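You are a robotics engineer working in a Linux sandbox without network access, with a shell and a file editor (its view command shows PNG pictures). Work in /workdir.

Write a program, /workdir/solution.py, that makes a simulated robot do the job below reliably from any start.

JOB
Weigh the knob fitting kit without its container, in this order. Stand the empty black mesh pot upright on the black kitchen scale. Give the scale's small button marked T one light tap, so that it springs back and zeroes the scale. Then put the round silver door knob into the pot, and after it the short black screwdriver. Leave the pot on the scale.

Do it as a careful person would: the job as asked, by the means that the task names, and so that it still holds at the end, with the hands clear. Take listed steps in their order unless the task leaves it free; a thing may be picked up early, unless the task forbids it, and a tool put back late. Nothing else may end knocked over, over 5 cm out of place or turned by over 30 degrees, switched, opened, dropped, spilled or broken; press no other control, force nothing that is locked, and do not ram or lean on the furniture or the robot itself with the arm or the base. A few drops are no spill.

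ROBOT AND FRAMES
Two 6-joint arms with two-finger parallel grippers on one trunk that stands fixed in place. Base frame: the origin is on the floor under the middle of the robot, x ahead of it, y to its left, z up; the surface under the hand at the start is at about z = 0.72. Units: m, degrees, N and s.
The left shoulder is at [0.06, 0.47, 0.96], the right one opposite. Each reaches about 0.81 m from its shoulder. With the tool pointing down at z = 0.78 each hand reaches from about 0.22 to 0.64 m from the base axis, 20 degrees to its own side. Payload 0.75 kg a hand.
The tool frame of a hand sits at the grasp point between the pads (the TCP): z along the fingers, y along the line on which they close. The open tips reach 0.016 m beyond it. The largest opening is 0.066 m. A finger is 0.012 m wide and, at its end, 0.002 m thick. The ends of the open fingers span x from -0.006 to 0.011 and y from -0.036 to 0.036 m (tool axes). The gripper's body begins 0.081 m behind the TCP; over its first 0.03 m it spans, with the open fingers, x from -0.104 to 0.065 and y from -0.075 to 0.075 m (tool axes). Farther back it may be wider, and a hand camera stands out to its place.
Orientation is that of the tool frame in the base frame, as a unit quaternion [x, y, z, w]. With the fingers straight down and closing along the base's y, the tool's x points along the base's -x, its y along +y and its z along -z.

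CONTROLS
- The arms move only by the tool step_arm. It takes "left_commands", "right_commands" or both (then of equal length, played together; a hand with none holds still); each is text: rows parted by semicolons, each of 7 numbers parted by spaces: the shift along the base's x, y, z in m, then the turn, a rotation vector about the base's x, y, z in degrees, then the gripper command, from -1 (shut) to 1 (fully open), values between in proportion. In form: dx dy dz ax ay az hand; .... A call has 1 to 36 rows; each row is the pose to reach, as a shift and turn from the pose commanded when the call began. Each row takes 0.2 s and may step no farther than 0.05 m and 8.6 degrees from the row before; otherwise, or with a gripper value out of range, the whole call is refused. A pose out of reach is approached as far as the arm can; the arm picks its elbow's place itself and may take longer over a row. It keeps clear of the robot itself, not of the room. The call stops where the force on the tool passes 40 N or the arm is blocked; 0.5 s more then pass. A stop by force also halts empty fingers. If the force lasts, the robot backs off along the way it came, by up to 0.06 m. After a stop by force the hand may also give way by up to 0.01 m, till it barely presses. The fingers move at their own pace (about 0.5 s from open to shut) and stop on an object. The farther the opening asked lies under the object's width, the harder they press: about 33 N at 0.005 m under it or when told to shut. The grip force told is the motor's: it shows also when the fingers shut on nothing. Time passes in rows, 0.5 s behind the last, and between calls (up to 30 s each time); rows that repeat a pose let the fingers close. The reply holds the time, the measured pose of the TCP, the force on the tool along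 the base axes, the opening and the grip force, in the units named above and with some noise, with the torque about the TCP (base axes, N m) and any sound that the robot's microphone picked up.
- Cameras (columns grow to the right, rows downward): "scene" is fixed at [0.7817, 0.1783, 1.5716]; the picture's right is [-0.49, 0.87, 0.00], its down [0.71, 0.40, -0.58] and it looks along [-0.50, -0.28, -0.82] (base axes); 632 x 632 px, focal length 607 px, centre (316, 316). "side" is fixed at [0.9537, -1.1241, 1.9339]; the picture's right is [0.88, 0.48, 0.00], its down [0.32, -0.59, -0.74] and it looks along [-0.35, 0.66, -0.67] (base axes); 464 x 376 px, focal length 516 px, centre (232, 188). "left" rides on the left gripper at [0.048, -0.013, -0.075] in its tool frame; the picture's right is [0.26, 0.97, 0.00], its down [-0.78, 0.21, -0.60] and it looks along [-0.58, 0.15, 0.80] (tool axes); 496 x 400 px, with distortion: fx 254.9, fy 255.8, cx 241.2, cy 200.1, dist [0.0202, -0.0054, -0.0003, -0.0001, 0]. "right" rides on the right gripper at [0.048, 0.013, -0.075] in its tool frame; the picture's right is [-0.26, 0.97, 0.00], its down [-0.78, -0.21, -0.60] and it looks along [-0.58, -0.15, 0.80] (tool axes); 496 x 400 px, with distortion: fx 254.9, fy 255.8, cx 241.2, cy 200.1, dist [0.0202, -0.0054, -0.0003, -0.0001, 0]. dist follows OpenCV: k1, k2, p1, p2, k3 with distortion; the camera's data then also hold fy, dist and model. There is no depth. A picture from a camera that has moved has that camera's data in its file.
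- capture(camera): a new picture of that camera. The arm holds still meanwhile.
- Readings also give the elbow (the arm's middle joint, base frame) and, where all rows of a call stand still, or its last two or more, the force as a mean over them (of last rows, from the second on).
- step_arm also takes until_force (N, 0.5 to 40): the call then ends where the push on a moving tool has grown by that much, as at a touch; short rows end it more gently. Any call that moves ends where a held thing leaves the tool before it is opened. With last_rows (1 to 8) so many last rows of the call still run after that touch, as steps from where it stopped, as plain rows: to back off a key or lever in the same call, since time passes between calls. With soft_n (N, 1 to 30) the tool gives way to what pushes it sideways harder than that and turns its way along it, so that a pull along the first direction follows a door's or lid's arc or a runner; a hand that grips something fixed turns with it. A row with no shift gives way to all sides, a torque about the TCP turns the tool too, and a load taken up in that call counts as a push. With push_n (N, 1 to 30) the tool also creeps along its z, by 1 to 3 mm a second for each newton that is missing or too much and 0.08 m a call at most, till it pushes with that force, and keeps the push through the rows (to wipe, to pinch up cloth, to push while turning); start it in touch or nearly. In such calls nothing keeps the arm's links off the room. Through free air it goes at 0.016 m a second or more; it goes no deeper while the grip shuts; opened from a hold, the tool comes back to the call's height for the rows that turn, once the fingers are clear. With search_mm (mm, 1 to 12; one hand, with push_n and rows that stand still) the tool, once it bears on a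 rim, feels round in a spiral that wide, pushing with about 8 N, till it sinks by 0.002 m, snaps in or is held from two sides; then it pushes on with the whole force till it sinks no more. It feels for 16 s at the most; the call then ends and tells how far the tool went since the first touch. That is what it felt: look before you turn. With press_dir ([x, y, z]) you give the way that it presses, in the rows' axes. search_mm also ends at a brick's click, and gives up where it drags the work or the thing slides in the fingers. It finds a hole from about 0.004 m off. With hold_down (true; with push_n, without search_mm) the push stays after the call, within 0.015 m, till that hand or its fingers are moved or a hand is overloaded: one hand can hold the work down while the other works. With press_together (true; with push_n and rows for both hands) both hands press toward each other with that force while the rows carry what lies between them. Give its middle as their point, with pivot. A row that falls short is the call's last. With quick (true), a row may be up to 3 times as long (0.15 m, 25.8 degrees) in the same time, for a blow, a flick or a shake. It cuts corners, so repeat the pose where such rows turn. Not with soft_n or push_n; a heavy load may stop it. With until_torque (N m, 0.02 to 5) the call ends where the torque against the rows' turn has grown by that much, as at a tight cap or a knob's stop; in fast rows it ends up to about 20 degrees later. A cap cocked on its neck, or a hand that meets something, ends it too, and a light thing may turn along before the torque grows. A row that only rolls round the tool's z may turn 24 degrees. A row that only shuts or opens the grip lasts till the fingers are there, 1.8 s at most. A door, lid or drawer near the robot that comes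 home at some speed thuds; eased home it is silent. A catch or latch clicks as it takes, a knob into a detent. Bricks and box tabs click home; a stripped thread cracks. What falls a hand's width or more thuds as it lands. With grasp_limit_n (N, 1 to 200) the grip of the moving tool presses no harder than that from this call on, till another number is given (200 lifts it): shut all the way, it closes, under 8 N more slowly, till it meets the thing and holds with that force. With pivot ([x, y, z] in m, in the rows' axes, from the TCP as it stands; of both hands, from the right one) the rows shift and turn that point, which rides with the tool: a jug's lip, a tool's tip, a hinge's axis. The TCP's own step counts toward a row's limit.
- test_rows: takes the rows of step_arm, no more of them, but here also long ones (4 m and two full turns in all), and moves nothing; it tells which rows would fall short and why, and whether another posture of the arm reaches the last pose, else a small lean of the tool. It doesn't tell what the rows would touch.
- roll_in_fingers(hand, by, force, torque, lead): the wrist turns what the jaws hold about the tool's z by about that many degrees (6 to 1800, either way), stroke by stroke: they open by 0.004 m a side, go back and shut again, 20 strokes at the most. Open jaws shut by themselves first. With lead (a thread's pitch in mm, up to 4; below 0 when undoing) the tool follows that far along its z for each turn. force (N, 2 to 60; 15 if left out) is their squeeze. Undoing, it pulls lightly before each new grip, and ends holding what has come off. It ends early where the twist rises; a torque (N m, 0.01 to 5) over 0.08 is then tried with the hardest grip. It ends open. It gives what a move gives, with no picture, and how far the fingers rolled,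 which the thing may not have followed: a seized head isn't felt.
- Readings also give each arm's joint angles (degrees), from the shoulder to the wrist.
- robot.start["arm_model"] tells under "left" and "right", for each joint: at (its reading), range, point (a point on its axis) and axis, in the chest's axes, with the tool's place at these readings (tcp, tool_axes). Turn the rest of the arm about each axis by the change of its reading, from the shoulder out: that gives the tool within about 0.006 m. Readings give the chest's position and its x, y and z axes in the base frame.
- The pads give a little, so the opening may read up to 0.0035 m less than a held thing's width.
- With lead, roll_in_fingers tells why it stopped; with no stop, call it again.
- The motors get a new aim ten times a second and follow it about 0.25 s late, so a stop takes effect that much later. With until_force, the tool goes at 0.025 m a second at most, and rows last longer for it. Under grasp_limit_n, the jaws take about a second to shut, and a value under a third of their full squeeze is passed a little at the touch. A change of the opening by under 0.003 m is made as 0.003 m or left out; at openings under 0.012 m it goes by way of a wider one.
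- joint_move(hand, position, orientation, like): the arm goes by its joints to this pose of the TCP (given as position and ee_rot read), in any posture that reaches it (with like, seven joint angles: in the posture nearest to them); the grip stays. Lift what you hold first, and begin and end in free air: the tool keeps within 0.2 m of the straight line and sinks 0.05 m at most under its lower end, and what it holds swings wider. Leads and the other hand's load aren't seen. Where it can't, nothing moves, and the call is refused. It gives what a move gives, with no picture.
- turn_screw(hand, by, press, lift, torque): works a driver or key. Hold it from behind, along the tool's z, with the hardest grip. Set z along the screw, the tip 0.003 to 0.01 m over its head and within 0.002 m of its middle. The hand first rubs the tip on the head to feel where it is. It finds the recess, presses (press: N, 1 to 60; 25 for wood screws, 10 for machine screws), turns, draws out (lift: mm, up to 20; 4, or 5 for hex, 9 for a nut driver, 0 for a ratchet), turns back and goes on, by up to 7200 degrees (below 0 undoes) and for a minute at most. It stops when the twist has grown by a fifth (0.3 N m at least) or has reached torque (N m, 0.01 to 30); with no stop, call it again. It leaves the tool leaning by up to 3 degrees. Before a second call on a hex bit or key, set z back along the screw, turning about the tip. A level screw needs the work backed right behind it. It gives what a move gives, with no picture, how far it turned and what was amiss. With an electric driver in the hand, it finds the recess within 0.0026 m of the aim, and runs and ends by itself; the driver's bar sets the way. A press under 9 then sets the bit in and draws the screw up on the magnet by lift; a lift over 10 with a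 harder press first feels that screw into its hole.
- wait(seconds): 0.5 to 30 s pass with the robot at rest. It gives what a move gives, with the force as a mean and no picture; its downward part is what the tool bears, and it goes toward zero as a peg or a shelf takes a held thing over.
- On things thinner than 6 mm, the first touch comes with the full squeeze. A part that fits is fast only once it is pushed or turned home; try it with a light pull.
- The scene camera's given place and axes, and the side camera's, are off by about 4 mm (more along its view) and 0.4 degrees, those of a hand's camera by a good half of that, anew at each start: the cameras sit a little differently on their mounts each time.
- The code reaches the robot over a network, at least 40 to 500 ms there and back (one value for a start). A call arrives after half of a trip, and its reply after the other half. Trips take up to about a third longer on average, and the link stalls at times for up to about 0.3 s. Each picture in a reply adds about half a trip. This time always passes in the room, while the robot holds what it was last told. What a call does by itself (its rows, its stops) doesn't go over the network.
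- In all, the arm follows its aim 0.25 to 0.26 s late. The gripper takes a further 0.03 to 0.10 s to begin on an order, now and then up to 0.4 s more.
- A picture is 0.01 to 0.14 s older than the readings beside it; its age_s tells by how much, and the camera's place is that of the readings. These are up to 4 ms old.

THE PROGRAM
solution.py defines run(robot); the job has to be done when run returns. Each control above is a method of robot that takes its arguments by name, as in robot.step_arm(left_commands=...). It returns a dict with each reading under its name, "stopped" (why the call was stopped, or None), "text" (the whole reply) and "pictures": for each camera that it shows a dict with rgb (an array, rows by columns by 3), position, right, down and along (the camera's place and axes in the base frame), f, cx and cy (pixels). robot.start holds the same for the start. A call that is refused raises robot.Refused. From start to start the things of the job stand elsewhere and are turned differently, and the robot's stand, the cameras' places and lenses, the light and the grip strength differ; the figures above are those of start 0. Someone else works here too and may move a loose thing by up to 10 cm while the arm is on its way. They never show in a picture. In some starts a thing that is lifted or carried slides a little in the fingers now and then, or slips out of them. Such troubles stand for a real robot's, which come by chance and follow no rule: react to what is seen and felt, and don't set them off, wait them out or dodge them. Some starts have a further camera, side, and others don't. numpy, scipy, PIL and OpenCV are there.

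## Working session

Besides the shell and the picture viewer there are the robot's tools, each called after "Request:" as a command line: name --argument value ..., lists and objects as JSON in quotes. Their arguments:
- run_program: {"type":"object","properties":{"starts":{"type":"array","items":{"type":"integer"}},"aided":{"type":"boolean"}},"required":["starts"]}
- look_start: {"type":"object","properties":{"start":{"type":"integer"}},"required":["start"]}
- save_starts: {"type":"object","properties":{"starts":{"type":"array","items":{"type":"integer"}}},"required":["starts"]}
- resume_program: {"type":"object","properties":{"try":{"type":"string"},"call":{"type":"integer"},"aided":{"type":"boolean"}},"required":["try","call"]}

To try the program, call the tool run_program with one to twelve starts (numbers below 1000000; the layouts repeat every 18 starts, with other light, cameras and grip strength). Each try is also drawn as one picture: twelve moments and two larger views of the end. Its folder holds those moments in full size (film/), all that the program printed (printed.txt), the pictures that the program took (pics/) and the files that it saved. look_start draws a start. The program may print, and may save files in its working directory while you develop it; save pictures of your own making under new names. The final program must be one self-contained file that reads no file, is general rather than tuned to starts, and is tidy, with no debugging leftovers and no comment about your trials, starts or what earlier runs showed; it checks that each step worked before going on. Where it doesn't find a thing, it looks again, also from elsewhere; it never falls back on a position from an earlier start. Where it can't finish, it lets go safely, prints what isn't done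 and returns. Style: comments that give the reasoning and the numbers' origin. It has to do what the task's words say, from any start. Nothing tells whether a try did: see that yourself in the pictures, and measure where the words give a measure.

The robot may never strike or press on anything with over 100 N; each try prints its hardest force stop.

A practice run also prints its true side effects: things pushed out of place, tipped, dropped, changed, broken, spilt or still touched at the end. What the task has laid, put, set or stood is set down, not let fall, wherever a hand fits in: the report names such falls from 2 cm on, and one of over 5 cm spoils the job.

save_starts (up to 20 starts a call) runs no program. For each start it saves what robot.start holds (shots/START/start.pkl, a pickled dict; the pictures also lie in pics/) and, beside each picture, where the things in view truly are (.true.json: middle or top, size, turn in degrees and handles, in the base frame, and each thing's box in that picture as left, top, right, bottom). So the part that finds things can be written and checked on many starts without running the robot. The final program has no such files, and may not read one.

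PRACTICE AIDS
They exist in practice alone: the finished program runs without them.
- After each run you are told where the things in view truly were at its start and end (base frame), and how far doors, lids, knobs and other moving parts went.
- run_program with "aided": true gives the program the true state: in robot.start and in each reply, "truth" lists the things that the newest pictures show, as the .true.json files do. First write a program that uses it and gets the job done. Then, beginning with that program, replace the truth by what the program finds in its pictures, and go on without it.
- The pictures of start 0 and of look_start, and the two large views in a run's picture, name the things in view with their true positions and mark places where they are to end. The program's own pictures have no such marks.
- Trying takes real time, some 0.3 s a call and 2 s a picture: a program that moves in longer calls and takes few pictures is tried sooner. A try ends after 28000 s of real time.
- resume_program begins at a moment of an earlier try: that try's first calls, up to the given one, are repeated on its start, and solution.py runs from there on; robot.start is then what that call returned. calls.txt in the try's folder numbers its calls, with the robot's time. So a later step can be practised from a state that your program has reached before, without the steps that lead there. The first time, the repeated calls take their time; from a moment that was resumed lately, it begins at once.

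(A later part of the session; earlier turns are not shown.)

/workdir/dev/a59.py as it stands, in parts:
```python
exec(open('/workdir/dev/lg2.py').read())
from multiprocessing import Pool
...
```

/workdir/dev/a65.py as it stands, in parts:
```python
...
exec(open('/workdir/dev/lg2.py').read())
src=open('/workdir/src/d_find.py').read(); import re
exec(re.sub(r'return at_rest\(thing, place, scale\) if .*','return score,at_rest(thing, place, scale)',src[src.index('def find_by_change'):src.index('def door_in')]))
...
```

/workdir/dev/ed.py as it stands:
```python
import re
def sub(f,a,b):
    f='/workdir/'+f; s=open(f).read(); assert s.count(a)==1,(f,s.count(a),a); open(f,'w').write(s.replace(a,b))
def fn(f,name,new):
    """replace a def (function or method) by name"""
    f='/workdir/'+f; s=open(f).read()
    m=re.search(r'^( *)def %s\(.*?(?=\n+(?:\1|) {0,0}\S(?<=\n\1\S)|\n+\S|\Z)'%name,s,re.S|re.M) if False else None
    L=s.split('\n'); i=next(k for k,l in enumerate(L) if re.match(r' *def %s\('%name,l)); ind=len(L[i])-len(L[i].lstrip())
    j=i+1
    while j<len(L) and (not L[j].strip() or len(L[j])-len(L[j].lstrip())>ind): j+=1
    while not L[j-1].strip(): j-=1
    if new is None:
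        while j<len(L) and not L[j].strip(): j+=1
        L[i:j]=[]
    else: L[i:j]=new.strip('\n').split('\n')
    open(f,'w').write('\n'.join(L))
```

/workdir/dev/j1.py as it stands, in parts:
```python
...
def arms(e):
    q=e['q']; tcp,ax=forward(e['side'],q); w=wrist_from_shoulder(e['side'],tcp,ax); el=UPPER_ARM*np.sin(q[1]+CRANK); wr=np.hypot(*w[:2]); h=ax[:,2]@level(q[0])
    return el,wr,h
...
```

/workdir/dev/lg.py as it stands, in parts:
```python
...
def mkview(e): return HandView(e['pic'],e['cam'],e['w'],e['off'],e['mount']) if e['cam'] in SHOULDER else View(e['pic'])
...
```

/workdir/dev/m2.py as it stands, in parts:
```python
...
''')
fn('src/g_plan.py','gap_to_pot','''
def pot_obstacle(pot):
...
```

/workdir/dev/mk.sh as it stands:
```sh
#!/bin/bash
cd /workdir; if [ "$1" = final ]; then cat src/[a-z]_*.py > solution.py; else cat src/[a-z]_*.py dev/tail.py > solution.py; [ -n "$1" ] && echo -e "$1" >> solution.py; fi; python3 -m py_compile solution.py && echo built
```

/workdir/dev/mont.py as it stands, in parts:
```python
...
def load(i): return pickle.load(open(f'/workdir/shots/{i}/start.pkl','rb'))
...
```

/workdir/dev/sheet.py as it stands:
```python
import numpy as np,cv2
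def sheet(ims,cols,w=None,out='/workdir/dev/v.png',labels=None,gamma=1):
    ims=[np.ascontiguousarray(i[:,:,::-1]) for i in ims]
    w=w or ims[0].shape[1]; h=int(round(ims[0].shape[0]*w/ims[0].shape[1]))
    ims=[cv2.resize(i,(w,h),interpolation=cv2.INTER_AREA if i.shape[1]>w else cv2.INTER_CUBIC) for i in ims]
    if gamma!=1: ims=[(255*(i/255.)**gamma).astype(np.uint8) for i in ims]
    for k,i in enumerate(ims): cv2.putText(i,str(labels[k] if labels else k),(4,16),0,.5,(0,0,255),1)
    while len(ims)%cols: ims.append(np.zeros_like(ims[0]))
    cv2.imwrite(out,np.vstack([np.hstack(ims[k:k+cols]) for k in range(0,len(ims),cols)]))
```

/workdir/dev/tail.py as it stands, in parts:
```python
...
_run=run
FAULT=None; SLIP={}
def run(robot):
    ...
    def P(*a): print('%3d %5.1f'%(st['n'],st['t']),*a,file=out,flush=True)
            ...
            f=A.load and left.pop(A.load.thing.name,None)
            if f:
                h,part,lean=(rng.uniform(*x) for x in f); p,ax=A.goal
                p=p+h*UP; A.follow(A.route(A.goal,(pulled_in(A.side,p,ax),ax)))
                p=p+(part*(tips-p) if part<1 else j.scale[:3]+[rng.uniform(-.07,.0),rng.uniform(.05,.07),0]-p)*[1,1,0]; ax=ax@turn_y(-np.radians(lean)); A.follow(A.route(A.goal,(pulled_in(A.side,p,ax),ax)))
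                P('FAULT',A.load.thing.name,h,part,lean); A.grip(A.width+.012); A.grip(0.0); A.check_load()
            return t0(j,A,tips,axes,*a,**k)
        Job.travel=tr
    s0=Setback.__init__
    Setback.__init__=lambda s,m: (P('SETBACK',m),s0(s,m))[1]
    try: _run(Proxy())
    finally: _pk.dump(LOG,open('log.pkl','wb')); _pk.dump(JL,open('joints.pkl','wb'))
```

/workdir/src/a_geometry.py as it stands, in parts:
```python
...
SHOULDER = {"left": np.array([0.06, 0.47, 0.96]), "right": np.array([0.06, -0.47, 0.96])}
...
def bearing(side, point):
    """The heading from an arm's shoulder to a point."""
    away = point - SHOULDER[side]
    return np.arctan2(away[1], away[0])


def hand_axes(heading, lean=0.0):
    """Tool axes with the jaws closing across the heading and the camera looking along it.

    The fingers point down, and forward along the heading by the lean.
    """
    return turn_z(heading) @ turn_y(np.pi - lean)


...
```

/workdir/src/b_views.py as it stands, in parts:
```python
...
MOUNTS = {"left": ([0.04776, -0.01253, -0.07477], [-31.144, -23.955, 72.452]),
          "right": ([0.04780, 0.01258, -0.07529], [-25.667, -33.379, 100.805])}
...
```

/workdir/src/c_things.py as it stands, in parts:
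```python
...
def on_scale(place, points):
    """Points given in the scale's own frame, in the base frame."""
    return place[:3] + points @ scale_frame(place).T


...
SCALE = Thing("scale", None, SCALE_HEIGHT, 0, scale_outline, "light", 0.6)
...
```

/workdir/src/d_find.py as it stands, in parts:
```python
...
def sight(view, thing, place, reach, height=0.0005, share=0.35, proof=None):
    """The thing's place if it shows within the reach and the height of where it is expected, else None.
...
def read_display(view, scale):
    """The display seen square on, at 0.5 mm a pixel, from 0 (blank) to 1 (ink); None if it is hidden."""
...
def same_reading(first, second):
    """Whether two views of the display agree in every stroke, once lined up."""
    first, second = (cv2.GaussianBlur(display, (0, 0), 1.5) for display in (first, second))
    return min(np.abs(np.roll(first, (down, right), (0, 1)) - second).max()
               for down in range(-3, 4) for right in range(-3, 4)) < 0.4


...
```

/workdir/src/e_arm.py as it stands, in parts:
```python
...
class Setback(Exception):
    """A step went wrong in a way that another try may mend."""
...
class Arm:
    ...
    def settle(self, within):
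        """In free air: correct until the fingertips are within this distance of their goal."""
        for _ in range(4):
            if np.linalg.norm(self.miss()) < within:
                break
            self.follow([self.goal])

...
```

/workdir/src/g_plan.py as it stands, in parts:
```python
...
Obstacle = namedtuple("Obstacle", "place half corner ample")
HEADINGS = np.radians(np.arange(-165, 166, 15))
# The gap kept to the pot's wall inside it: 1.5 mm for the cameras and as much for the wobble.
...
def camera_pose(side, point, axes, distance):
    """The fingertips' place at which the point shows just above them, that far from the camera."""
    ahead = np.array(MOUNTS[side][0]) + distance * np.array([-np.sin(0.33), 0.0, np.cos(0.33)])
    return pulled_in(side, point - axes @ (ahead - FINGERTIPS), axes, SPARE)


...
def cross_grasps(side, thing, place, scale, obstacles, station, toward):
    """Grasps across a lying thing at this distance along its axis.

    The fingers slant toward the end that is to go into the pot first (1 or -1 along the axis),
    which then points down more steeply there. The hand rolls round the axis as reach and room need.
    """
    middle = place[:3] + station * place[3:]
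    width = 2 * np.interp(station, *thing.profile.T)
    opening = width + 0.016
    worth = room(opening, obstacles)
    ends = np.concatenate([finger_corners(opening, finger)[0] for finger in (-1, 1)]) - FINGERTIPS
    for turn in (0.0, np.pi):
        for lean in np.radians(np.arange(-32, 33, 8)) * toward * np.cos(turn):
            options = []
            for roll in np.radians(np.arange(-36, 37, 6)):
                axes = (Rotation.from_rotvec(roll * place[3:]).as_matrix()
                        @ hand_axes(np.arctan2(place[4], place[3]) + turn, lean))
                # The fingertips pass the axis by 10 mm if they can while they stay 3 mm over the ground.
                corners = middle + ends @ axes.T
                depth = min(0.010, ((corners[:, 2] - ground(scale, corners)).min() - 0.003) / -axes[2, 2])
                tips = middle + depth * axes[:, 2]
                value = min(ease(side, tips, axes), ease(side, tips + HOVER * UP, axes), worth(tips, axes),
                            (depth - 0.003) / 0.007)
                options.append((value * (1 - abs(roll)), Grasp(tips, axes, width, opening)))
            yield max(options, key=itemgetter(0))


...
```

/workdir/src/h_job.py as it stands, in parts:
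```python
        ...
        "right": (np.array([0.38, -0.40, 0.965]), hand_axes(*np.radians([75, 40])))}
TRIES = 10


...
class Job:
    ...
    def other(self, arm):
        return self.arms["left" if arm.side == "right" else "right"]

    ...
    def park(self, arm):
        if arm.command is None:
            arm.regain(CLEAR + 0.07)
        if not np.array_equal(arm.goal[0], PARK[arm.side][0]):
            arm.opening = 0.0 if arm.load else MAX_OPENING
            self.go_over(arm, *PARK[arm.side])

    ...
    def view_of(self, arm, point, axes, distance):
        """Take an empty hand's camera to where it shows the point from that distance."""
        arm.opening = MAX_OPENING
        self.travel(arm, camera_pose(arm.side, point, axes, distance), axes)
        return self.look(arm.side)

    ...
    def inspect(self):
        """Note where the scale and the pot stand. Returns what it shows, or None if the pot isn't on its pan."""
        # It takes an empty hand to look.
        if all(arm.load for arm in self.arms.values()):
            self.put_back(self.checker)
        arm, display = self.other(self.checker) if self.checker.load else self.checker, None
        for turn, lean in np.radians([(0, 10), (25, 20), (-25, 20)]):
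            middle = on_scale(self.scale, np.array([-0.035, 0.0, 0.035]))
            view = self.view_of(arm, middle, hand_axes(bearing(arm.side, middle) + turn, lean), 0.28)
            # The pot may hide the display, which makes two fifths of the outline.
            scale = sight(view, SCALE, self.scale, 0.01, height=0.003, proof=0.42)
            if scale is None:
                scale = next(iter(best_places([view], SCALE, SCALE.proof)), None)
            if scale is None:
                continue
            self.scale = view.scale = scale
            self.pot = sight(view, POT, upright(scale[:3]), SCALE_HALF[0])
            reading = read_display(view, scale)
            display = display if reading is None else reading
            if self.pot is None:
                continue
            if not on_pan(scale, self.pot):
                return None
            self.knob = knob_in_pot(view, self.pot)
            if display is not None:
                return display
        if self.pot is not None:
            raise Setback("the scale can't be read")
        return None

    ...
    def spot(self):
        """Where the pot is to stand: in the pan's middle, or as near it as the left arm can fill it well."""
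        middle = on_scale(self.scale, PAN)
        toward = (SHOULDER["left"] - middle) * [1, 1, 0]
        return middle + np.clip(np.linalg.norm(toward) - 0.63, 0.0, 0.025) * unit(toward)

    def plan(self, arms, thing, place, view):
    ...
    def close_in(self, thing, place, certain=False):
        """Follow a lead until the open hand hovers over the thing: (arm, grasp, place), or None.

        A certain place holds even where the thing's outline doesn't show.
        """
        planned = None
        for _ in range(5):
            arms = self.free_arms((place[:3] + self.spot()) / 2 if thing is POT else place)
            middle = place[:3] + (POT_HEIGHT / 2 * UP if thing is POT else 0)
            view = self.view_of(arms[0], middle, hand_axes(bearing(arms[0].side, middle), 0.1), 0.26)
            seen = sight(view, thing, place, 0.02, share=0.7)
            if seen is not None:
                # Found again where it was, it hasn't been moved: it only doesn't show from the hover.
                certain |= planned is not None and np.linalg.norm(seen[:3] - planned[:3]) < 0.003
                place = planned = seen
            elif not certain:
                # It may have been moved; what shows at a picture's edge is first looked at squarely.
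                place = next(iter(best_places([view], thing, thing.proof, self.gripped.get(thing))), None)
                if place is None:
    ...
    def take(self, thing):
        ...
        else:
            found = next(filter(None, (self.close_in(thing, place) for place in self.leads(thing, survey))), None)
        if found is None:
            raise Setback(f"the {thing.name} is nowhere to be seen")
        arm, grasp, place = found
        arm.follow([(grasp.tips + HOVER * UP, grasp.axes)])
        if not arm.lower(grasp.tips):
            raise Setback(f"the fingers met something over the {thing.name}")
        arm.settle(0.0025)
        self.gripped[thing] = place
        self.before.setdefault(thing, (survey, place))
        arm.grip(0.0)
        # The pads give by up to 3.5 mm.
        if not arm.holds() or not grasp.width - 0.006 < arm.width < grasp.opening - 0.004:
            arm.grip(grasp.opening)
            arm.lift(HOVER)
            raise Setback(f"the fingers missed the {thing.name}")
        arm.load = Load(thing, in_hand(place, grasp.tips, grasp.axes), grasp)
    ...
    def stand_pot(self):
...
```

```bash
cd /workdir && python3 - <<'EOF'
import sys; sys.path.insert(0,'/workdir/dev')
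from ed import *
sub('dev/tail.py',"FAULT=None; SLIP={}","FAULT=None; SLIP={}; MOVE=None")
sub('dev/tail.py',"    s0=Setback.__init__\n",'''    if MOVE:
        rng2=np.random.default_rng(int(abs(robot.start['left_position'][0])*1e6)+1); when=[MOVE[rng2.integers(len(MOVE))]]
        def secret(j,step):
            if step not in when: return
            when.clear(); keep=(j.pot,j.knob,j.display,j.alarm,dict(j.gripped)); off=np.array([rng2.uniform(-.07,-.025),rng2.uniform(-.045,.045),0])
            P('MOVE',step,off*1e3); j.spot=lambda: on_scale(j.scale,off); j.stand_pot(); del j.spot
            for A in j.arms.values(): j.park(A)
            j.pot,j.knob,j.display,j.alarm,j.gripped=keep; P('FAULT moved')
        tp,pi=Job.tap,Job.put_in
        def tap(j): secret(j,'tap'); return tp(j)
        def put_in(j,th): secret(j,th.name); return pi(j,th)
        Job.tap,Job.put_in=tap,put_in
    s0=Setback.__init__
''')
EOF
dev/mk.sh "MOVE=['tap','knob','screwdriver']\nTRIES=4"
```

```text
built
```

Request:
run_program --starts '[60,1066,1067,1068,1069,1070,1071,1072]' --aided true

```text
start 60: the program ran to its end; ended at 468 s after 245 calls; force stops 0; side effects: none; picture: runs/037_start60/film.png
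truly, at the start (base frame, m): pen pot middle [0.435, -0.363, 0.769], turned -102.0 degrees; kitchen scale pan top [0.418, -0.05, 0.738], turned -90.0 degrees; kitchen scale tare button middle [0.314, -0.105, 0.739], slid to -0.0 (shut 0.0, open 0.002); spare door knob middle [0.375, 0.152, 0.734], turned -43.0 degrees; stubby screwdriver middle [0.439, 0.142, 0.736], turned 77.0 degrees; kitchen scale middle [0.4, -0.05, 0.729], turned -90.0 degrees
truly, at the end (base frame, m): pen pot middle [0.418, -0.054, 0.787], turned -85.0 degrees; kitchen scale pan top [0.418, -0.05, 0.738], turned -90.0 degrees; kitchen scale tare button middle [0.314, -0.105, 0.739], slid to -0.0 (shut 0.0, open 0.002); spare door knob middle [0.428, -0.068, 0.756], turned -9.0 degrees; stubby screwdriver middle [0.42, -0.048, 0.781], turned 85.0 degrees; cordless screwdriver middle [0.611, 0.436, 0.741], turned 8.0 degrees; screwdriver battery middle [0.621, 0.36, 0.741], turned 8.0 degrees; left door release clip middle [0.722, -0.565, 0.812], turned to -0.0 degrees (shut 0.0, open 16.0); padded batten middle [0.7, -0.265, 0.743], turned -89.0 degrees; kitchen scale middle [0.4, -0.05, 0.729], turned -90.0 degrees; left door panel middle [0.696, -0.175, 0.78], turned 1.0 degrees
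truly, parts that move: kitchen scale tare button slides from 0 (shut) to 2 (open) mm: -0 at the start, -0 to 2 on the way, -0 at the end; left door release clip turns from 0 (shut) to 16 (open) degrees: -0 at the start, -0 to -0 on the way, -0 at the end; screwdriver reverse button slides from 0 (shut) to 3 (open) mm: -0 at the start, -0 to -0 on the way, -0 at the end; screwdriver forward button slides from 0 (shut) to 3 (open) mm: -0 at the start, -0 to -0 on the way, -0 at the end; screwdriver bit holder turns from 0 (shut) to 360 (open) degrees: 0 at the start, 0 to 0 on the way, 0 at the end

start 1066: the program ran to its end; ended at 361 s after 201 calls; force stops 0; side effects: none; picture: runs/037_start1066/film.png
truly, at the start (base frame, m): pen pot middle [0.549, -0.177, 0.769], turned -118.0 degrees; kitchen scale pan top [0.518, 0.0, 0.738], turned -90.0 degrees; kitchen scale tare button middle [0.414, -0.055, 0.739], slid to -0.0 (shut 0.0, open 0.002); spare door knob middle [0.496, 0.216, 0.734], turned 30.0 degrees; stubby screwdriver middle [0.572, 0.288, 0.736], turned -178.0 degrees; kitchen scale middle [0.5, 0.0, 0.729], turned -90.0 degrees
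truly, at the end (base frame, m): pen pot middle [0.505, 0.012, 0.787], turned 157.0 degrees; kitchen scale pan top [0.518, 0.0, 0.738], turned -90.0 degrees; kitchen scale tare button middle [0.414, -0.055, 0.739], slid to -0.0 (shut 0.0, open 0.002); spare door knob middle [0.514, 0.026, 0.756], turned 62.0 degrees; stubby screwdriver middle [0.499, 0.013, 0.781], turned 167.0 degrees; screwdriver reverse button middle [0.707, 0.508, 0.763], slid to -0.0 (shut 0.0, open 0.003); screwdriver battery middle [0.721, 0.41, 0.741], turned 8.0 degrees; screwdriver forward button middle [0.704, 0.53, 0.763], slid to -0.0 (shut 0.0, open 0.003); cordless screwdriver middle [0.711, 0.486, 0.741], turned 8.0 degrees; screwdriver bit holder middle [0.697, 0.58, 0.741], turned to 0.0 degrees (shut 0.0, open 360.0)
truly, parts that move: kitchen scale tare button slides from 0 (shut) to 2 (open) mm: -0 at the start, -0 to 0.2 on the way, -0 at the end; screwdriver reverse button slides from 0 (shut) to 3 (open) mm: -0 at the start, -0 to -0 on the way, -0 at the end; screwdriver forward button slides from 0 (shut) to 3 (open) mm: -0 at the start, -0 to -0 on the way, -0 at the end; screwdriver bit holder turns from 0 (shut) to 360 (open) degrees: 0 at the start, 0 to 0 on the way, 0 at the end; left door release clip turns from 0 (shut) to 16 (open) degrees: -0 at the start, -0 to -0 on the way, -0 at the end

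start 1067: the program ran to its end; ended at 406 s after 214 calls; force stops 0; side effects: none; picture: runs/037_start1067/film.png
truly, at the start (base frame, m): pen pot middle [0.564, -0.327, 0.769], turned 130.0 degrees; kitchen scale pan top [0.518, -0.05, 0.738], turned -90.0 degrees; kitchen scale tare button middle [0.414, -0.105, 0.739], slid to -0.0 (shut 0.0, open 0.002); spare door knob middle [0.517, 0.239, 0.734], turned 33.0 degrees; stubby screwdriver middle [0.571, 0.125, 0.736], turned 72.0 degrees; kitchen scale middle [0.5, -0.05, 0.729], turned -90.0 degrees
truly, at the end (base frame, m): pen pot middle [0.506, -0.029, 0.787], turned 136.0 degrees; kitchen scale pan top [0.518, -0.05, 0.738], turned -90.0 degrees; kitchen scale tare button middle [0.414, -0.105, 0.739], slid to -0.0 (shut 0.0, open 0.002); spare door knob middle [0.517, -0.044, 0.756], turned 39.0 degrees; stubby screwdriver middle [0.5, -0.028, 0.781], turned 160.0 degrees; cordless screwdriver middle [0.71, 0.436, 0.741], turned 8.0 degrees; screwdriver battery middle [0.721, 0.36, 0.741], turned 8.0 degrees
truly, parts that move: kitchen scale tare button slides from 0 (shut) to 2 (open) mm: -0 at the start, -0 to -0 on the way, -0 at the end; screwdriver reverse button slides from 0 (shut) to 3 (open) mm: -0 at the start, -0 to -0 on the way, -0 at the end; screwdriver forward button slides from 0 (shut) to 3 (open) mm: -0 at the start, -0 to -0 on the way, -0 at the end; screwdriver bit holder turns from 0 (shut) to 360 (open) degrees: 0 at the start, 0 to 0 on the way, 0 at the end; left door release clip turns from 0 (shut) to 16 (open) degrees: -0 at the start, -0 to -0 on the way, -0 at the end

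start 1068: the program ran to its end; ended at 382 s after 208 calls; force stops 0; side effects: none; picture: runs/037_start1068/film.png
truly, at the start (base frame, m): pen pot middle [0.435, -0.363, 0.769], turned -102.0 degrees; kitchen scale pan top [0.418, -0.05, 0.738], turned -90.0 degrees; kitchen scale tare button middle [0.314, -0.105, 0.739], slid to -0.0 (shut 0.0, open 0.002); spare door knob middle [0.375, 0.152, 0.734], turned -43.0 degrees; stubby screwdriver middle [0.439, 0.142, 0.736], turned 77.0 degrees; kitchen scale middle [0.4, -0.05, 0.729], turned -90.0 degrees; padded batten middle [0.7, 0.095, 0.743], turned -91.0 degrees
truly, at the end (base frame, m): pen pot middle [0.403, -0.049, 0.787], turned -58.0 degrees; kitchen scale pan top [0.418, -0.05, 0.738], turned -90.0 degrees; kitchen scale tare button middle [0.314, -0.105, 0.739], slid to -0.0 (shut 0.0, open 0.002); spare door knob middle [0.413, -0.064, 0.756], turned -9.0 degrees; stubby screwdriver middle [0.396, -0.048, 0.781], turned -170.0 degrees; cordless screwdriver middle [0.61, 0.436, 0.741], turned 8.0 degrees; screwdriver battery middle [0.621, 0.36, 0.741], turned 8.0 degrees; left door release clip middle [0.722, -0.565, 0.812], turned to -0.0 degrees (shut 0.0, open 16.0); padded batten middle [0.7, -0.265, 0.743], turned -89.0 degrees; kitchen scale middle [0.4, -0.05, 0.729], turned -90.0 degrees; left door panel middle [0.696, -0.175, 0.78], turned 1.0 degrees
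truly, parts that move: kitchen scale tare button slides from 0 (shut) to 2 (open) mm: -0 at the start, -0 to -0 on the way, -0 at the end; left door release clip turns from 0 (shut) to 16 (open) degrees: -0 at the start, -0 to -0 on the way, -0 at the end; screwdriver reverse button slides from 0 (shut) to 3 (open) mm: -0 at the start, -0 to -0 on the way, -0 at the end; screwdriver forward button slides from 0 (shut) to 3 (open) mm: -0 at the start, -0 to -0 on the way, -0 at the end; screwdriver bit holder turns from 0 (shut) to 360 (open) degrees: 0 at the start, 0 to 0 on the way, 0 at the end

start 1069: the program ran to its end; ended at 309 s after 195 calls; force stops 0; side effects: none; picture: runs/037_start1069/film.png
truly, at the start (base frame, m): pen pot middle [0.367, -0.243, 0.769], turned -23.0 degrees; kitchen scale pan top [0.418, -0.05, 0.738], turned -90.0 degrees; kitchen scale tare button middle [0.314, -0.105, 0.739], slid to -0.0 (shut 0.0, open 0.002); spare door knob middle [0.315, 0.226, 0.734], turned 78.0 degrees; stubby screwdriver middle [0.442, 0.267, 0.736], turned 166.0 degrees; kitchen scale middle [0.4, -0.05, 0.729], turned -90.0 degrees; screwdriver battery middle [0.621, 0.36, 0.741], turned 8.0 degrees
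truly, at the end (base frame, m): pen pot middle [0.418, -0.054, 0.787], turned -27.0 degrees; kitchen scale pan top [0.418, -0.05, 0.738], turned -90.0 degrees; kitchen scale tare button middle [0.314, -0.105, 0.739], slid to -0.0 (shut 0.0, open 0.002); spare door knob middle [0.427, -0.067, 0.756], turned 68.0 degrees; stubby screwdriver middle [0.418, -0.047, 0.781], turned 94.0 degrees; screwdriver reverse button middle [0.607, 0.459, 0.763], slid to -0.0 (shut 0.0, open 0.003); screwdriver forward button middle [0.604, 0.48, 0.763], slid to -0.0 (shut 0.0, open 0.003); cordless screwdriver middle [0.61, 0.436, 0.741], turned 8.0 degrees; screwdriver battery middle [0.621, 0.36, 0.741], turned 8.0 degrees; left door release clip middle [0.722, -0.565, 0.812], turned to -0.0 degrees (shut 0.0, open 16.0); padded batten middle [0.7, -0.265, 0.743], turned -89.0 degrees; kitchen scale middle [0.4, -0.05, 0.729], turned -90.0 degrees; left door panel middle [0.696, -0.175, 0.78], turned 1.0 degrees
truly, parts that move: kitchen scale tare button slides from 0 (shut) to 2 (open) mm: -0 at the start, -0 to 0.9 on the way, -0 at the end; screwdriver reverse button slides from 0 (shut) to 3 (open) mm: -0 at the start, -0 to -0 on the way, -0 at the end; screwdriver forward button slides from 0 (shut) to 3 (open) mm: -0 at the start, -0 to -0 on the way, -0 at the end; left door release clip turns from 0 (shut) to 16 (open) degrees: -0 at the start, -0 to -0 on the way, -0 at the end; screwdriver bit holder turns from 0 (shut) to 360 (open) degrees: 0 at the start, 0 to 0 on the way, 0 at the end

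start 1070: the program ran to its end; ended at 387 s after 195 calls; force stops 0; side effects: none; picture: runs/037_start1070/film.png
truly, at the start (base frame, m): pen pot middle [0.497, -0.346, 0.769], turned 95.0 degrees; kitchen scale pan top [0.468, -0.05, 0.738], turned -90.0 degrees; kitchen scale tare button middle [0.364, -0.105, 0.739], slid to -0.0 (shut 0.0, open 0.002); spare door knob middle [0.398, 0.166, 0.734], turned 4.0 degrees; stubby screwdriver middle [0.484, 0.237, 0.736], turned 112.0 degrees; kitchen scale middle [0.45, -0.05, 0.729], turned -90.0 degrees
truly, at the end (base frame, m): pen pot middle [0.453, -0.036, 0.787], turned 34.0 degrees; kitchen scale pan top [0.468, -0.05, 0.738], turned -90.0 degrees; kitchen scale tare button middle [0.364, -0.105, 0.739], slid to -0.0 (shut 0.0, open 0.002); spare door knob middle [0.46, -0.044, 0.756], turned 41.0 degrees; stubby screwdriver middle [0.454, -0.038, 0.788], turned 83.0 degrees; cordless screwdriver middle [0.661, 0.436, 0.741], turned 8.0 degrees; screwdriver battery middle [0.671, 0.36, 0.741], turned 8.0 degrees; kitchen scale middle [0.45, -0.05, 0.729], turned -90.0 degrees
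truly, parts that move: kitchen scale tare button slides from 0 (shut) to 2 (open) mm: -0 at the start, -0 to -0 on the way, -0 at the end; screwdriver forward button slides from 0 (shut) to 3 (open) mm: -0 at the start, -0 to -0 on the way, -0 at the end; screwdriver bit holder turns from 0 (shut) to 360 (open) degrees: 0 at the start, 0 to 0 on the way, 0 at the end; screwdriver reverse button slides from 0 (shut) to 3 (open) mm: -0 at the start, -0 to -0 on the way, -0 at the end; left door release clip turns from 0 (shut) to 16 (open) degrees: -0 at the start, -0 to -0 on the way, -0 at the end

start 1071: the program ran to its end; ended at 431 s after 204 calls; force stops 0; side effects: none; picture: runs/037_start1071/film.png
truly, at the start (base frame, m): pen pot middle [0.418, -0.283, 0.769], turned -35.0 degrees; kitchen scale pan top [0.468, -0.1, 0.738], turned -90.0 degrees; kitchen scale tare button middle [0.364, -0.155, 0.739], slid to -0.0 (shut 0.0, open 0.002); spare door knob middle [0.523, 0.058, 0.734], turned -23.0 degrees; stubby screwdriver middle [0.479, 0.213, 0.736], turned -133.0 degrees; kitchen scale middle [0.45, -0.1, 0.729], turned -90.0 degrees
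truly, at the end (base frame, m): pen pot middle [0.453, -0.086, 0.787], turned -47.0 degrees; kitchen scale pan top [0.468, -0.1, 0.738], turned -90.0 degrees; kitchen scale tare button middle [0.364, -0.155, 0.739], slid to -0.0 (shut 0.0, open 0.002); spare door knob middle [0.465, -0.083, 0.756], turned -61.0 degrees; stubby screwdriver middle [0.452, -0.08, 0.781], turned 85.0 degrees; screwdriver forward button middle [0.654, 0.43, 0.763], slid to -0.0 (shut 0.0, open 0.003); screwdriver reverse button middle [0.657, 0.408, 0.763], slid to -0.0 (shut 0.0, open 0.003); cordless screwdriver middle [0.661, 0.386, 0.741], turned 8.0 degrees; screwdriver battery middle [0.671, 0.31, 0.741], turned 8.0 degrees; kitchen scale middle [0.45, -0.1, 0.729], turned -90.0 degrees; sponge middle [0.45, 0.74, 0.736]
truly, parts that move: kitchen scale tare button slides from 0 (shut) to 2 (open) mm: -0 at the start, -0 to -0 on the way, -0 at the end; screwdriver forward button slides from 0 (shut) to 3 (open) mm: -0 at the start, -0 to -0 on the way, -0 at the end; screwdriver reverse button slides from 0 (shut) to 3 (open) mm: -0 at the start, -0 to -0 on the way, -0 at the end; screwdriver bit holder turns from 0 (shut) to 360 (open) degrees: 0 at the start, 0 to 0 on the way, 0 at the end

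start 1072: the program ran to its end; ended at 362 s after 194 calls; force stops 0; side effects: none; picture: runs/037_start1072/film.png
truly, at the start (base frame, m): pen pot middle [0.487, -0.345, 0.769], turned 76.0 degrees; kitchen scale pan top [0.468, -0.05, 0.738], turned -90.0 degrees; kitchen scale tare button middle [0.364, -0.105, 0.739], slid to -0.0 (shut 0.0, open 0.002); spare door knob middle [0.346, 0.167, 0.734], turned -121.0 degrees; stubby screwdriver middle [0.495, 0.099, 0.736], turned 42.0 degrees; kitchen scale middle [0.45, -0.05, 0.729], turned -90.0 degrees
truly, at the end (base frame, m): pen pot middle [0.457, -0.036, 0.787], turned 61.0 degrees; kitchen scale pan top [0.468, -0.05, 0.738], turned -90.0 degrees; kitchen scale tare button middle [0.364, -0.105, 0.739], slid to -0.0 (shut 0.0, open 0.002); spare door knob middle [0.458, -0.034, 0.756], turned -109.0 degrees; stubby screwdriver middle [0.457, -0.03, 0.783], turned 88.0 degrees; cordless screwdriver middle [0.661, 0.436, 0.741], turned 8.0 degrees; screwdriver battery middle [0.671, 0.36, 0.741], turned 8.0 degrees; kitchen scale middle [0.45, -0.05, 0.729], turned -90.0 degrees
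truly, parts that move: kitchen scale tare button slides from 0 (shut) to 2 (open) mm: -0 at the start, -0 to -0 on the way, -0 at the end; screwdriver bit holder turns from 0 (shut) to 360 (open) degrees: 0 at the start, 0 to 0 on the way, 0 at the end; screwdriver reverse button slides from 0 (shut) to 3 (open) mm: -0 at the start, -0 to -0 on the way, -0 at the end; screwdriver forward button slides from 0 (shut) to 3 (open) mm: -0 at the start, -0 to -0 on the way, -0 at the end; left door release clip turns from 0 (shut) to 16 (open) degrees: -0 at the start, -0 to -0 on the way, -0 at the end
```

```bash
cd /workdir; for d in runs/037_*; do echo "== $d $(cat $d/printed.txt)"; grep -E "MOVE|SETBACK|SOUND|STOPPED|shows_zero|same_reading|NONE" $d/o.txt | awk '/MOVE/{f=1} f' | sed 's/  */ /g; s/ a[0-9]* tilt.*\[/ [/' | cut -c1-75 | awk '{$2=""; printf "%s;",$0} END{print ""}'; done
```

```text
== runs/037_start1066 
70  MOVE knob [-64.4 -38.2 0. ];95  SOUND stand_pot<put_in click;116  sight NONE pot s0.02 v0.96 [50.7 57.8 -2.2] [undisturbed];116  SETBACK the pot has been moved;119  sight NONE pot s0.26 v0.95 [-3.7 -1.6 -2.5] [inspect];138  SOUND take<stand_pot<weigh<is_in click;167  same_reading False;200  same_reading False;
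== runs/037_start1067 
56  MOVE tap [-38.6 19.5 0. ];94  sight NONE pot s0.09 v1.00 [48. 13.8 -0. ] [undisturbed];95  SETBACK the pot has been moved;129  shows_zero False width 48.0;142  SOUND tap<tap click;146  shows_zero True width 29.0;179  same_reading False;213  same_reading False;
== runs/037_start1068 
69  MOVE knob [-54.5 11. 0. ];114  sight NONE pot s-0.06 v0.86 [70.4 6.4 0.4] [undisturbed];114  SETBACK the pot has been moved;126  sight NONE pot s0.11 v0.60 [-61.6 -1.6 -3.6] [close_in];128  sight NONE pot s0.16 v0.98 [-75.9 -12.2 -0.5] [close_in];130  sight NONE pot s0.00 v1.00 [-117. -369.3 -17.5] [close_in];132  sight NONE pot s0.11 v1.00 [242.6 406.3 -18.5] [close_in];134  sight NONE pot s0.08 v0.96 [ 54.3 -305.2 -18.3] [close_in];154  SETBACK the pot is nowhere to be seen;172  same_reading False;207  same_reading False;
== runs/037_start1069 
102  MOVE screwdriver [-52.8 -22.1 0. ];126  SOUND stand_pot<put_in click;147  sight NONE pot s-0.01 v0.92 [66.8 23.3 -1.3] [undisturbed];147  SETBACK the pot has been moved;194  same_reading False;
== runs/037_start1070 
101  MOVE screwdriver [-63.9 33.9 0. ];147  sight NONE pot s-0.02 v0.98 [ 61.3 -15.6 -0.2] [undisturbed];147  SETBACK the pot has been moved;194  same_reading False;
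== runs/037_start1071 
100  MOVE screwdriver [-59.2 -9.3 0. ];135  sight NONE screwdriver s-0.00 v0.67 [ 58.3 -18.4 -2.3] [close_in];137  sight NONE screwdriver s0.10 v1.00 [46.6 10.5 1.2] [close_in];152  sight NONE pot s0.00 v0.98 [77.2 21. -0.1] [undisturbed];152  SETBACK the pot has been moved;203  same_reading False;
== runs/037_start1072 
69  MOVE knob [-26. 18.5 0. ];115  sight NONE pot s0.01 v0.96 [45.2 -8.1 0.7] [undisturbed];115  SETBACK the pot has been moved;161  same_reading False;193  same_reading False;
== runs/037_start60 
119  MOVE knob [-67.5 -18.8 0. ];142  SOUND stand_pot<put_in click;165  sight NONE scale s0.55 v0.97 [ 2.3 -2. -0.4] [undisturbed];165  SETBACK the pot has been moved;212  same_reading False;244  same_reading False;
```

```bash
cd /workdir && ls runs/036_start60 | head -20; sed -n '60,64p' runs/036_start60/calls.txt | cut -c1-260; grep -n -i "stop\|left the\|click" runs/034_start1062/calls.txt | cut -c1-200 | head -5; ls runs/036_start60/pics | head -4; cp -r src old/src10; dev/mk.sh final; wc -l solution.py; grep -n -i -E "trial|start [0-9]|runs?\b|debug|truth|open\(|pickle|TODO" solution.py
```

```text
calls.txt
film
film.png
joints.pkl
log.pkl
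o.txt
pics
printed.txt
solution.py
60 115.1 s step_arm
61 116.1 s step_arm
62 116.3 s capture
63 118.3 s step_arm
64 120.5 s step_arm
000_left.json
000_left.png
000_right.json
000_right.png
built
1793 solution.py
298:        def misfit(trial):
300:                                     for (view, outline), (edge, normals, found) in zip(model(trial), targets)])
302:            return np.concatenate([robust(errors, reach / 4) / 1.5, (trial - expected) / spread])
321:# The scale's origin is the middle of its top; its axis runs from the display to the pan.
333:# The screwdriver's origin is the middle of its handle; its axis runs to the tip.
644:    values, _, in_view = fit_edges(lambda trial: [(view, outline_in(view, thing, trial))],
1016:        # Where each edge starts, how it runs and which side of it is open: fitted to pictures.
1017:        for start, run, open_side in (
1022:                points.append(start + part * run)
1023:                tangents.append(unit(run))
1088:        values = least_squares(lambda trial: np.concatenate([robust(errors(trial), tolerance) / 1.5, trial / spread]),
1779:def run(robot):
```

```bash
cd /workdir && cat dev/base.py | head -30; cat dev/a29.py | head -30
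```

```text
import sys,pickle,time; sys.path.insert(0,'/workdir/dev')
import glob
for _f in sorted(glob.glob('/workdir/src/[a-z]_*.py')): exec(compile(open(_f).read(),_f,'exec'))
from sheet import sheet
np.set_printoptions(precision=2, suppress=True, linewidth=170)
def draw(view,pts,im=None,col=(255,0,0),z=2):
    if im is None: im=cv2.resize(view.rgb,None,fx=z,fy=z,interpolation=cv2.INTER_CUBIC)
    for p in view.project(np.atleast_2d(pts)):
        if abs(p).max()<3000: cv2.circle(im,tuple(int(v) for v in np.rint((p+.5)*z-.5)),1,col,-1)
    return im
exec(open('/workdir/dev/lg.py').read())
ims=[];lab=[]
for e in entries(sys.argv[1],lambda e:e['tag'].startswith('scale_views')):
    v=mkview(e); sc=sight(v,SCALE,e['places']['scale'],.01,.003)
    print(e['id'],e['cam'],e['truth']['pen pot']['centre'])
    if sc is None: continue
    down,right=np.mgrid[-0.02:0.02:0.00025,-0.04:0.04:0.00025]
    px=v.project(on_scale(sc,DISPLAY-np.dstack([down,right,0*down]))).astype(np.float32)
    ims.append(cv2.remap(v.rgb,px[...,0],px[...,1],cv2.INTER_CUBIC)); lab.append(e['id'][3:]+e['cam'][0])
sheet(ims,4,labels=lab)
```

```bash
cd /workdir && cat > dev/a66.py <<'EOF'
# margins of same_reading
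exec(open('/workdir/dev/lg.py').read())
def dist(a,b):
    a,b=(cv2.GaussianBlur(d,(0,0),1.5) for d in(a,b))
    return min(np.abs(np.roll(a,(i,j),(0,1))-b).max() for i in range(-3,4) for j in range(-3,4))
same=[];diff=[];W=[]
for run in sorted(glob.glob('runs/03[0-7]_*')):
    L=pickle.load(open(run+'/log.pkl','rb')); D=[]
    for e in L:
        if e['tag'].startswith('inspect') and ('is_in' in e['tag'] or 'zeroed' in e['tag']):
            v=mkview(e); v.scale=None; sc=sight(v,SCALE,e['places']['scale'],.01,.003)
            d=None if sc is None else read_display(v,sc)
            if d is not None: D.append(d)
    for a,b in zip(D,D[1:]): x=dist(a,b); (same if x<.4 else diff).append(x)
print(len(same),np.sort(same)[-6:],len(diff),np.sort(diff)[:6])
EOF
OMP_NUM_THREADS=1 python3 dev/a66.py
```

```text
38 [0.11 0.12 0.14 0.2  0.3  0.38] 153 [0.43 0.62 0.73 0.74 0.75 0.77]
```

```bash
cd /workdir && sed -i 's/if d is not None: D.append(d)/if d is not None: D.append((d,run[5:]+":"+str(e["n"])))/; s/for a,b in zip(D,D\[1:\]): x=dist(a,b); (same if x<.4 else diff).append(x)/for (a,i),(b,j) in zip(D,D[1:]):\n        x=dist(a,b); (same if x<.4 else diff).append(x)\n        if .25<x<.65: W+=[a,b]; print(i,j,round(float(x),2))/' dev/a66.py && echo "sheet([cv2.cvtColor((255*(1-w)).astype(np.uint8),cv2.COLOR_GRAY2RGB) for w in W],2,250)" >> dev/a66.py && OMP_NUM_THREADS=1 python3 dev/a66.py
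```

```text
030_start1044:141 030_start1044:178 0.38
037_start1066:167 037_start1066:200 0.62
037_start1067:100 037_start1067:129 0.43
037_start1071:100 037_start1071:184 0.3
38 [0.11 0.12 0.14 0.2  0.3  0.38] 153 [0.43 0.62 0.73 0.74 0.75 0.77]
```

View /workdir/dev/v.png

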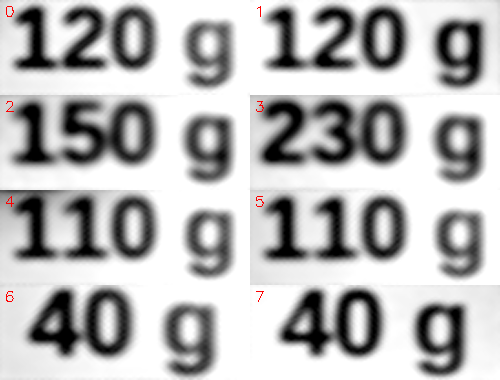

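```bash
cd /workdir && cat > /tmp/e.py <<'EOF'
import sys,re; sys.path.insert(0,'/workdir/dev')
from ed import *
sub('src/d_find.py','''    return min(np.abs(np.roll(first, (down, right), (0, 1)) - second).max()
               for down in range(-3, 4) for right in range(-3, 4)) < 0.4
''','''    # Glare and shadow make the same text differ by up to 0.45; another digit differs by 0.65 or more.
    return min(np.abs(np.roll(first, (down, right), (0, 1)) - second).max()
               for down in range(-3, 4) for right in range(-3, 4)) < 0.55
''')
for f in ('b_views','d_find','f_calib'):
    p='/workdir/src/%s.py'%f; s=open(p).read(); open(p,'w').write(re.sub(r'\btrial\b','guess',s))
sub('src/h_job.py','''TRIES = 10
''','''# A step is tried so often before it is given up, since a thing may slip several times in a row.
TRIES = 10
''')
sub('src/h_job.py','''        toward = (SHOULDER["left"] - middle) * [1, 1, 0]
''','''        toward = (SHOULDER["left"] - middle) * [1, 1, 0]
        # The farther the pot is, the more the hand leans and the less deep it gets in. The pan has 31 mm to spare.
''')
sub('src/h_job.py','''            view = self.view_of(arms[0], middle, hand_axes(bearing(arms[0].side, middle), 0.1), 0.26)
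''','''            # From 0.26 m a pixel is 1 mm wide, and a thing that has been moved by 10 cm is still in the picture.
            view = self.view_of(arms[0], middle, hand_axes(bearing(arms[0].side, middle), 0.1), 0.26)
''')
sub('src/h_job.py','''        arm, display = self.other(self.checker) if self.checker.load else self.checker, None
        for turn''','''        arm, display = self.other(self.checker) if self.checker.load else self.checker, None
        # Further views are for when glare or the fingers hide something. Each aims between the display and the pot.
        for turn''')
sub('src/h_job.py','''        arm.settle(0.0025)
''','''        arm.settle(0.0025)   # a third of the room that each finger has
''')
sub('src/g_plan.py','''HEADINGS = np.radians''','''# The headings tried for a hand, from the line of its arm; the wrist rolls by 174 degrees either way.
HEADINGS = np.radians''')
sub('src/g_plan.py','''    ahead = np.array(MOUNTS[side][0])''','''    # The ray that just clears the fingertips is 0.33 rad off the tool's z.
    ahead = np.array(MOUNTS[side][0])''')
sub('src/g_plan.py','''    opening = width + 0.016
''','''    opening = width + 0.016   # 8 mm a side, twice the error of a hand's camera
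''')
EOF
python3 /tmp/e.py; awk 'length>120{print FILENAME":"FNR": "length}' src/*.py; grep -n "guess" src/b_views.py src/f_calib.py; grep -n "lambda guess" src/d_find.py; python3 - <<'EOF'
import numpy as np
print(np.arctan2(.0478-.0037,.075+.016))
EOF
```

```text
src/b_views.py:171:        def misfit(guess):
src/b_views.py:173:                                     for (view, outline), (edge, normals, found) in zip(model(guess), targets)])
src/b_views.py:175:            return np.concatenate([robust(errors, reach / 4) / 1.5, (guess - expected) / spread])
src/f_calib.py:83:        values = least_squares(lambda guess: np.concatenate([robust(errors(guess), tolerance) / 1.5, guess / spread]),
70:    values, _, in_view = fit_edges(lambda guess: [(view, outline_in(view, thing, guess))],
103:    for score, place in sorted(guesses, key=lambda guess: -guess[0]):
123:    guesses.sort(key=lambda guess: -guess[0])
0.45126434108291963
```

```bash
cd /workdir && python3 - <<'EOF'
import sys,re; sys.path.insert(0,'/workdir/dev')
from ed import *
sub('src/g_plan.py',"# The ray that just clears the fingertips is 0.33 rad off the tool's z.","# The camera sees the fingertips 0.45 rad off the tool's z, so the point lies 30 pixels above them.")
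sub('src/d_find.py',"another digit differs by 0.65 or more","other digits differ by over 0.6")
EOF
dev/mk.sh final; cp -r src old/src11; cp solution.py old/final1.py; tail -22 solution.py | head -8
```

```text
built
                    return None
                raise Setback("the scale doesn't show it")
            except (Setback, self.robot.Refused) as setback:
                trouble = str(setback)
        return trouble


def run(robot):
```

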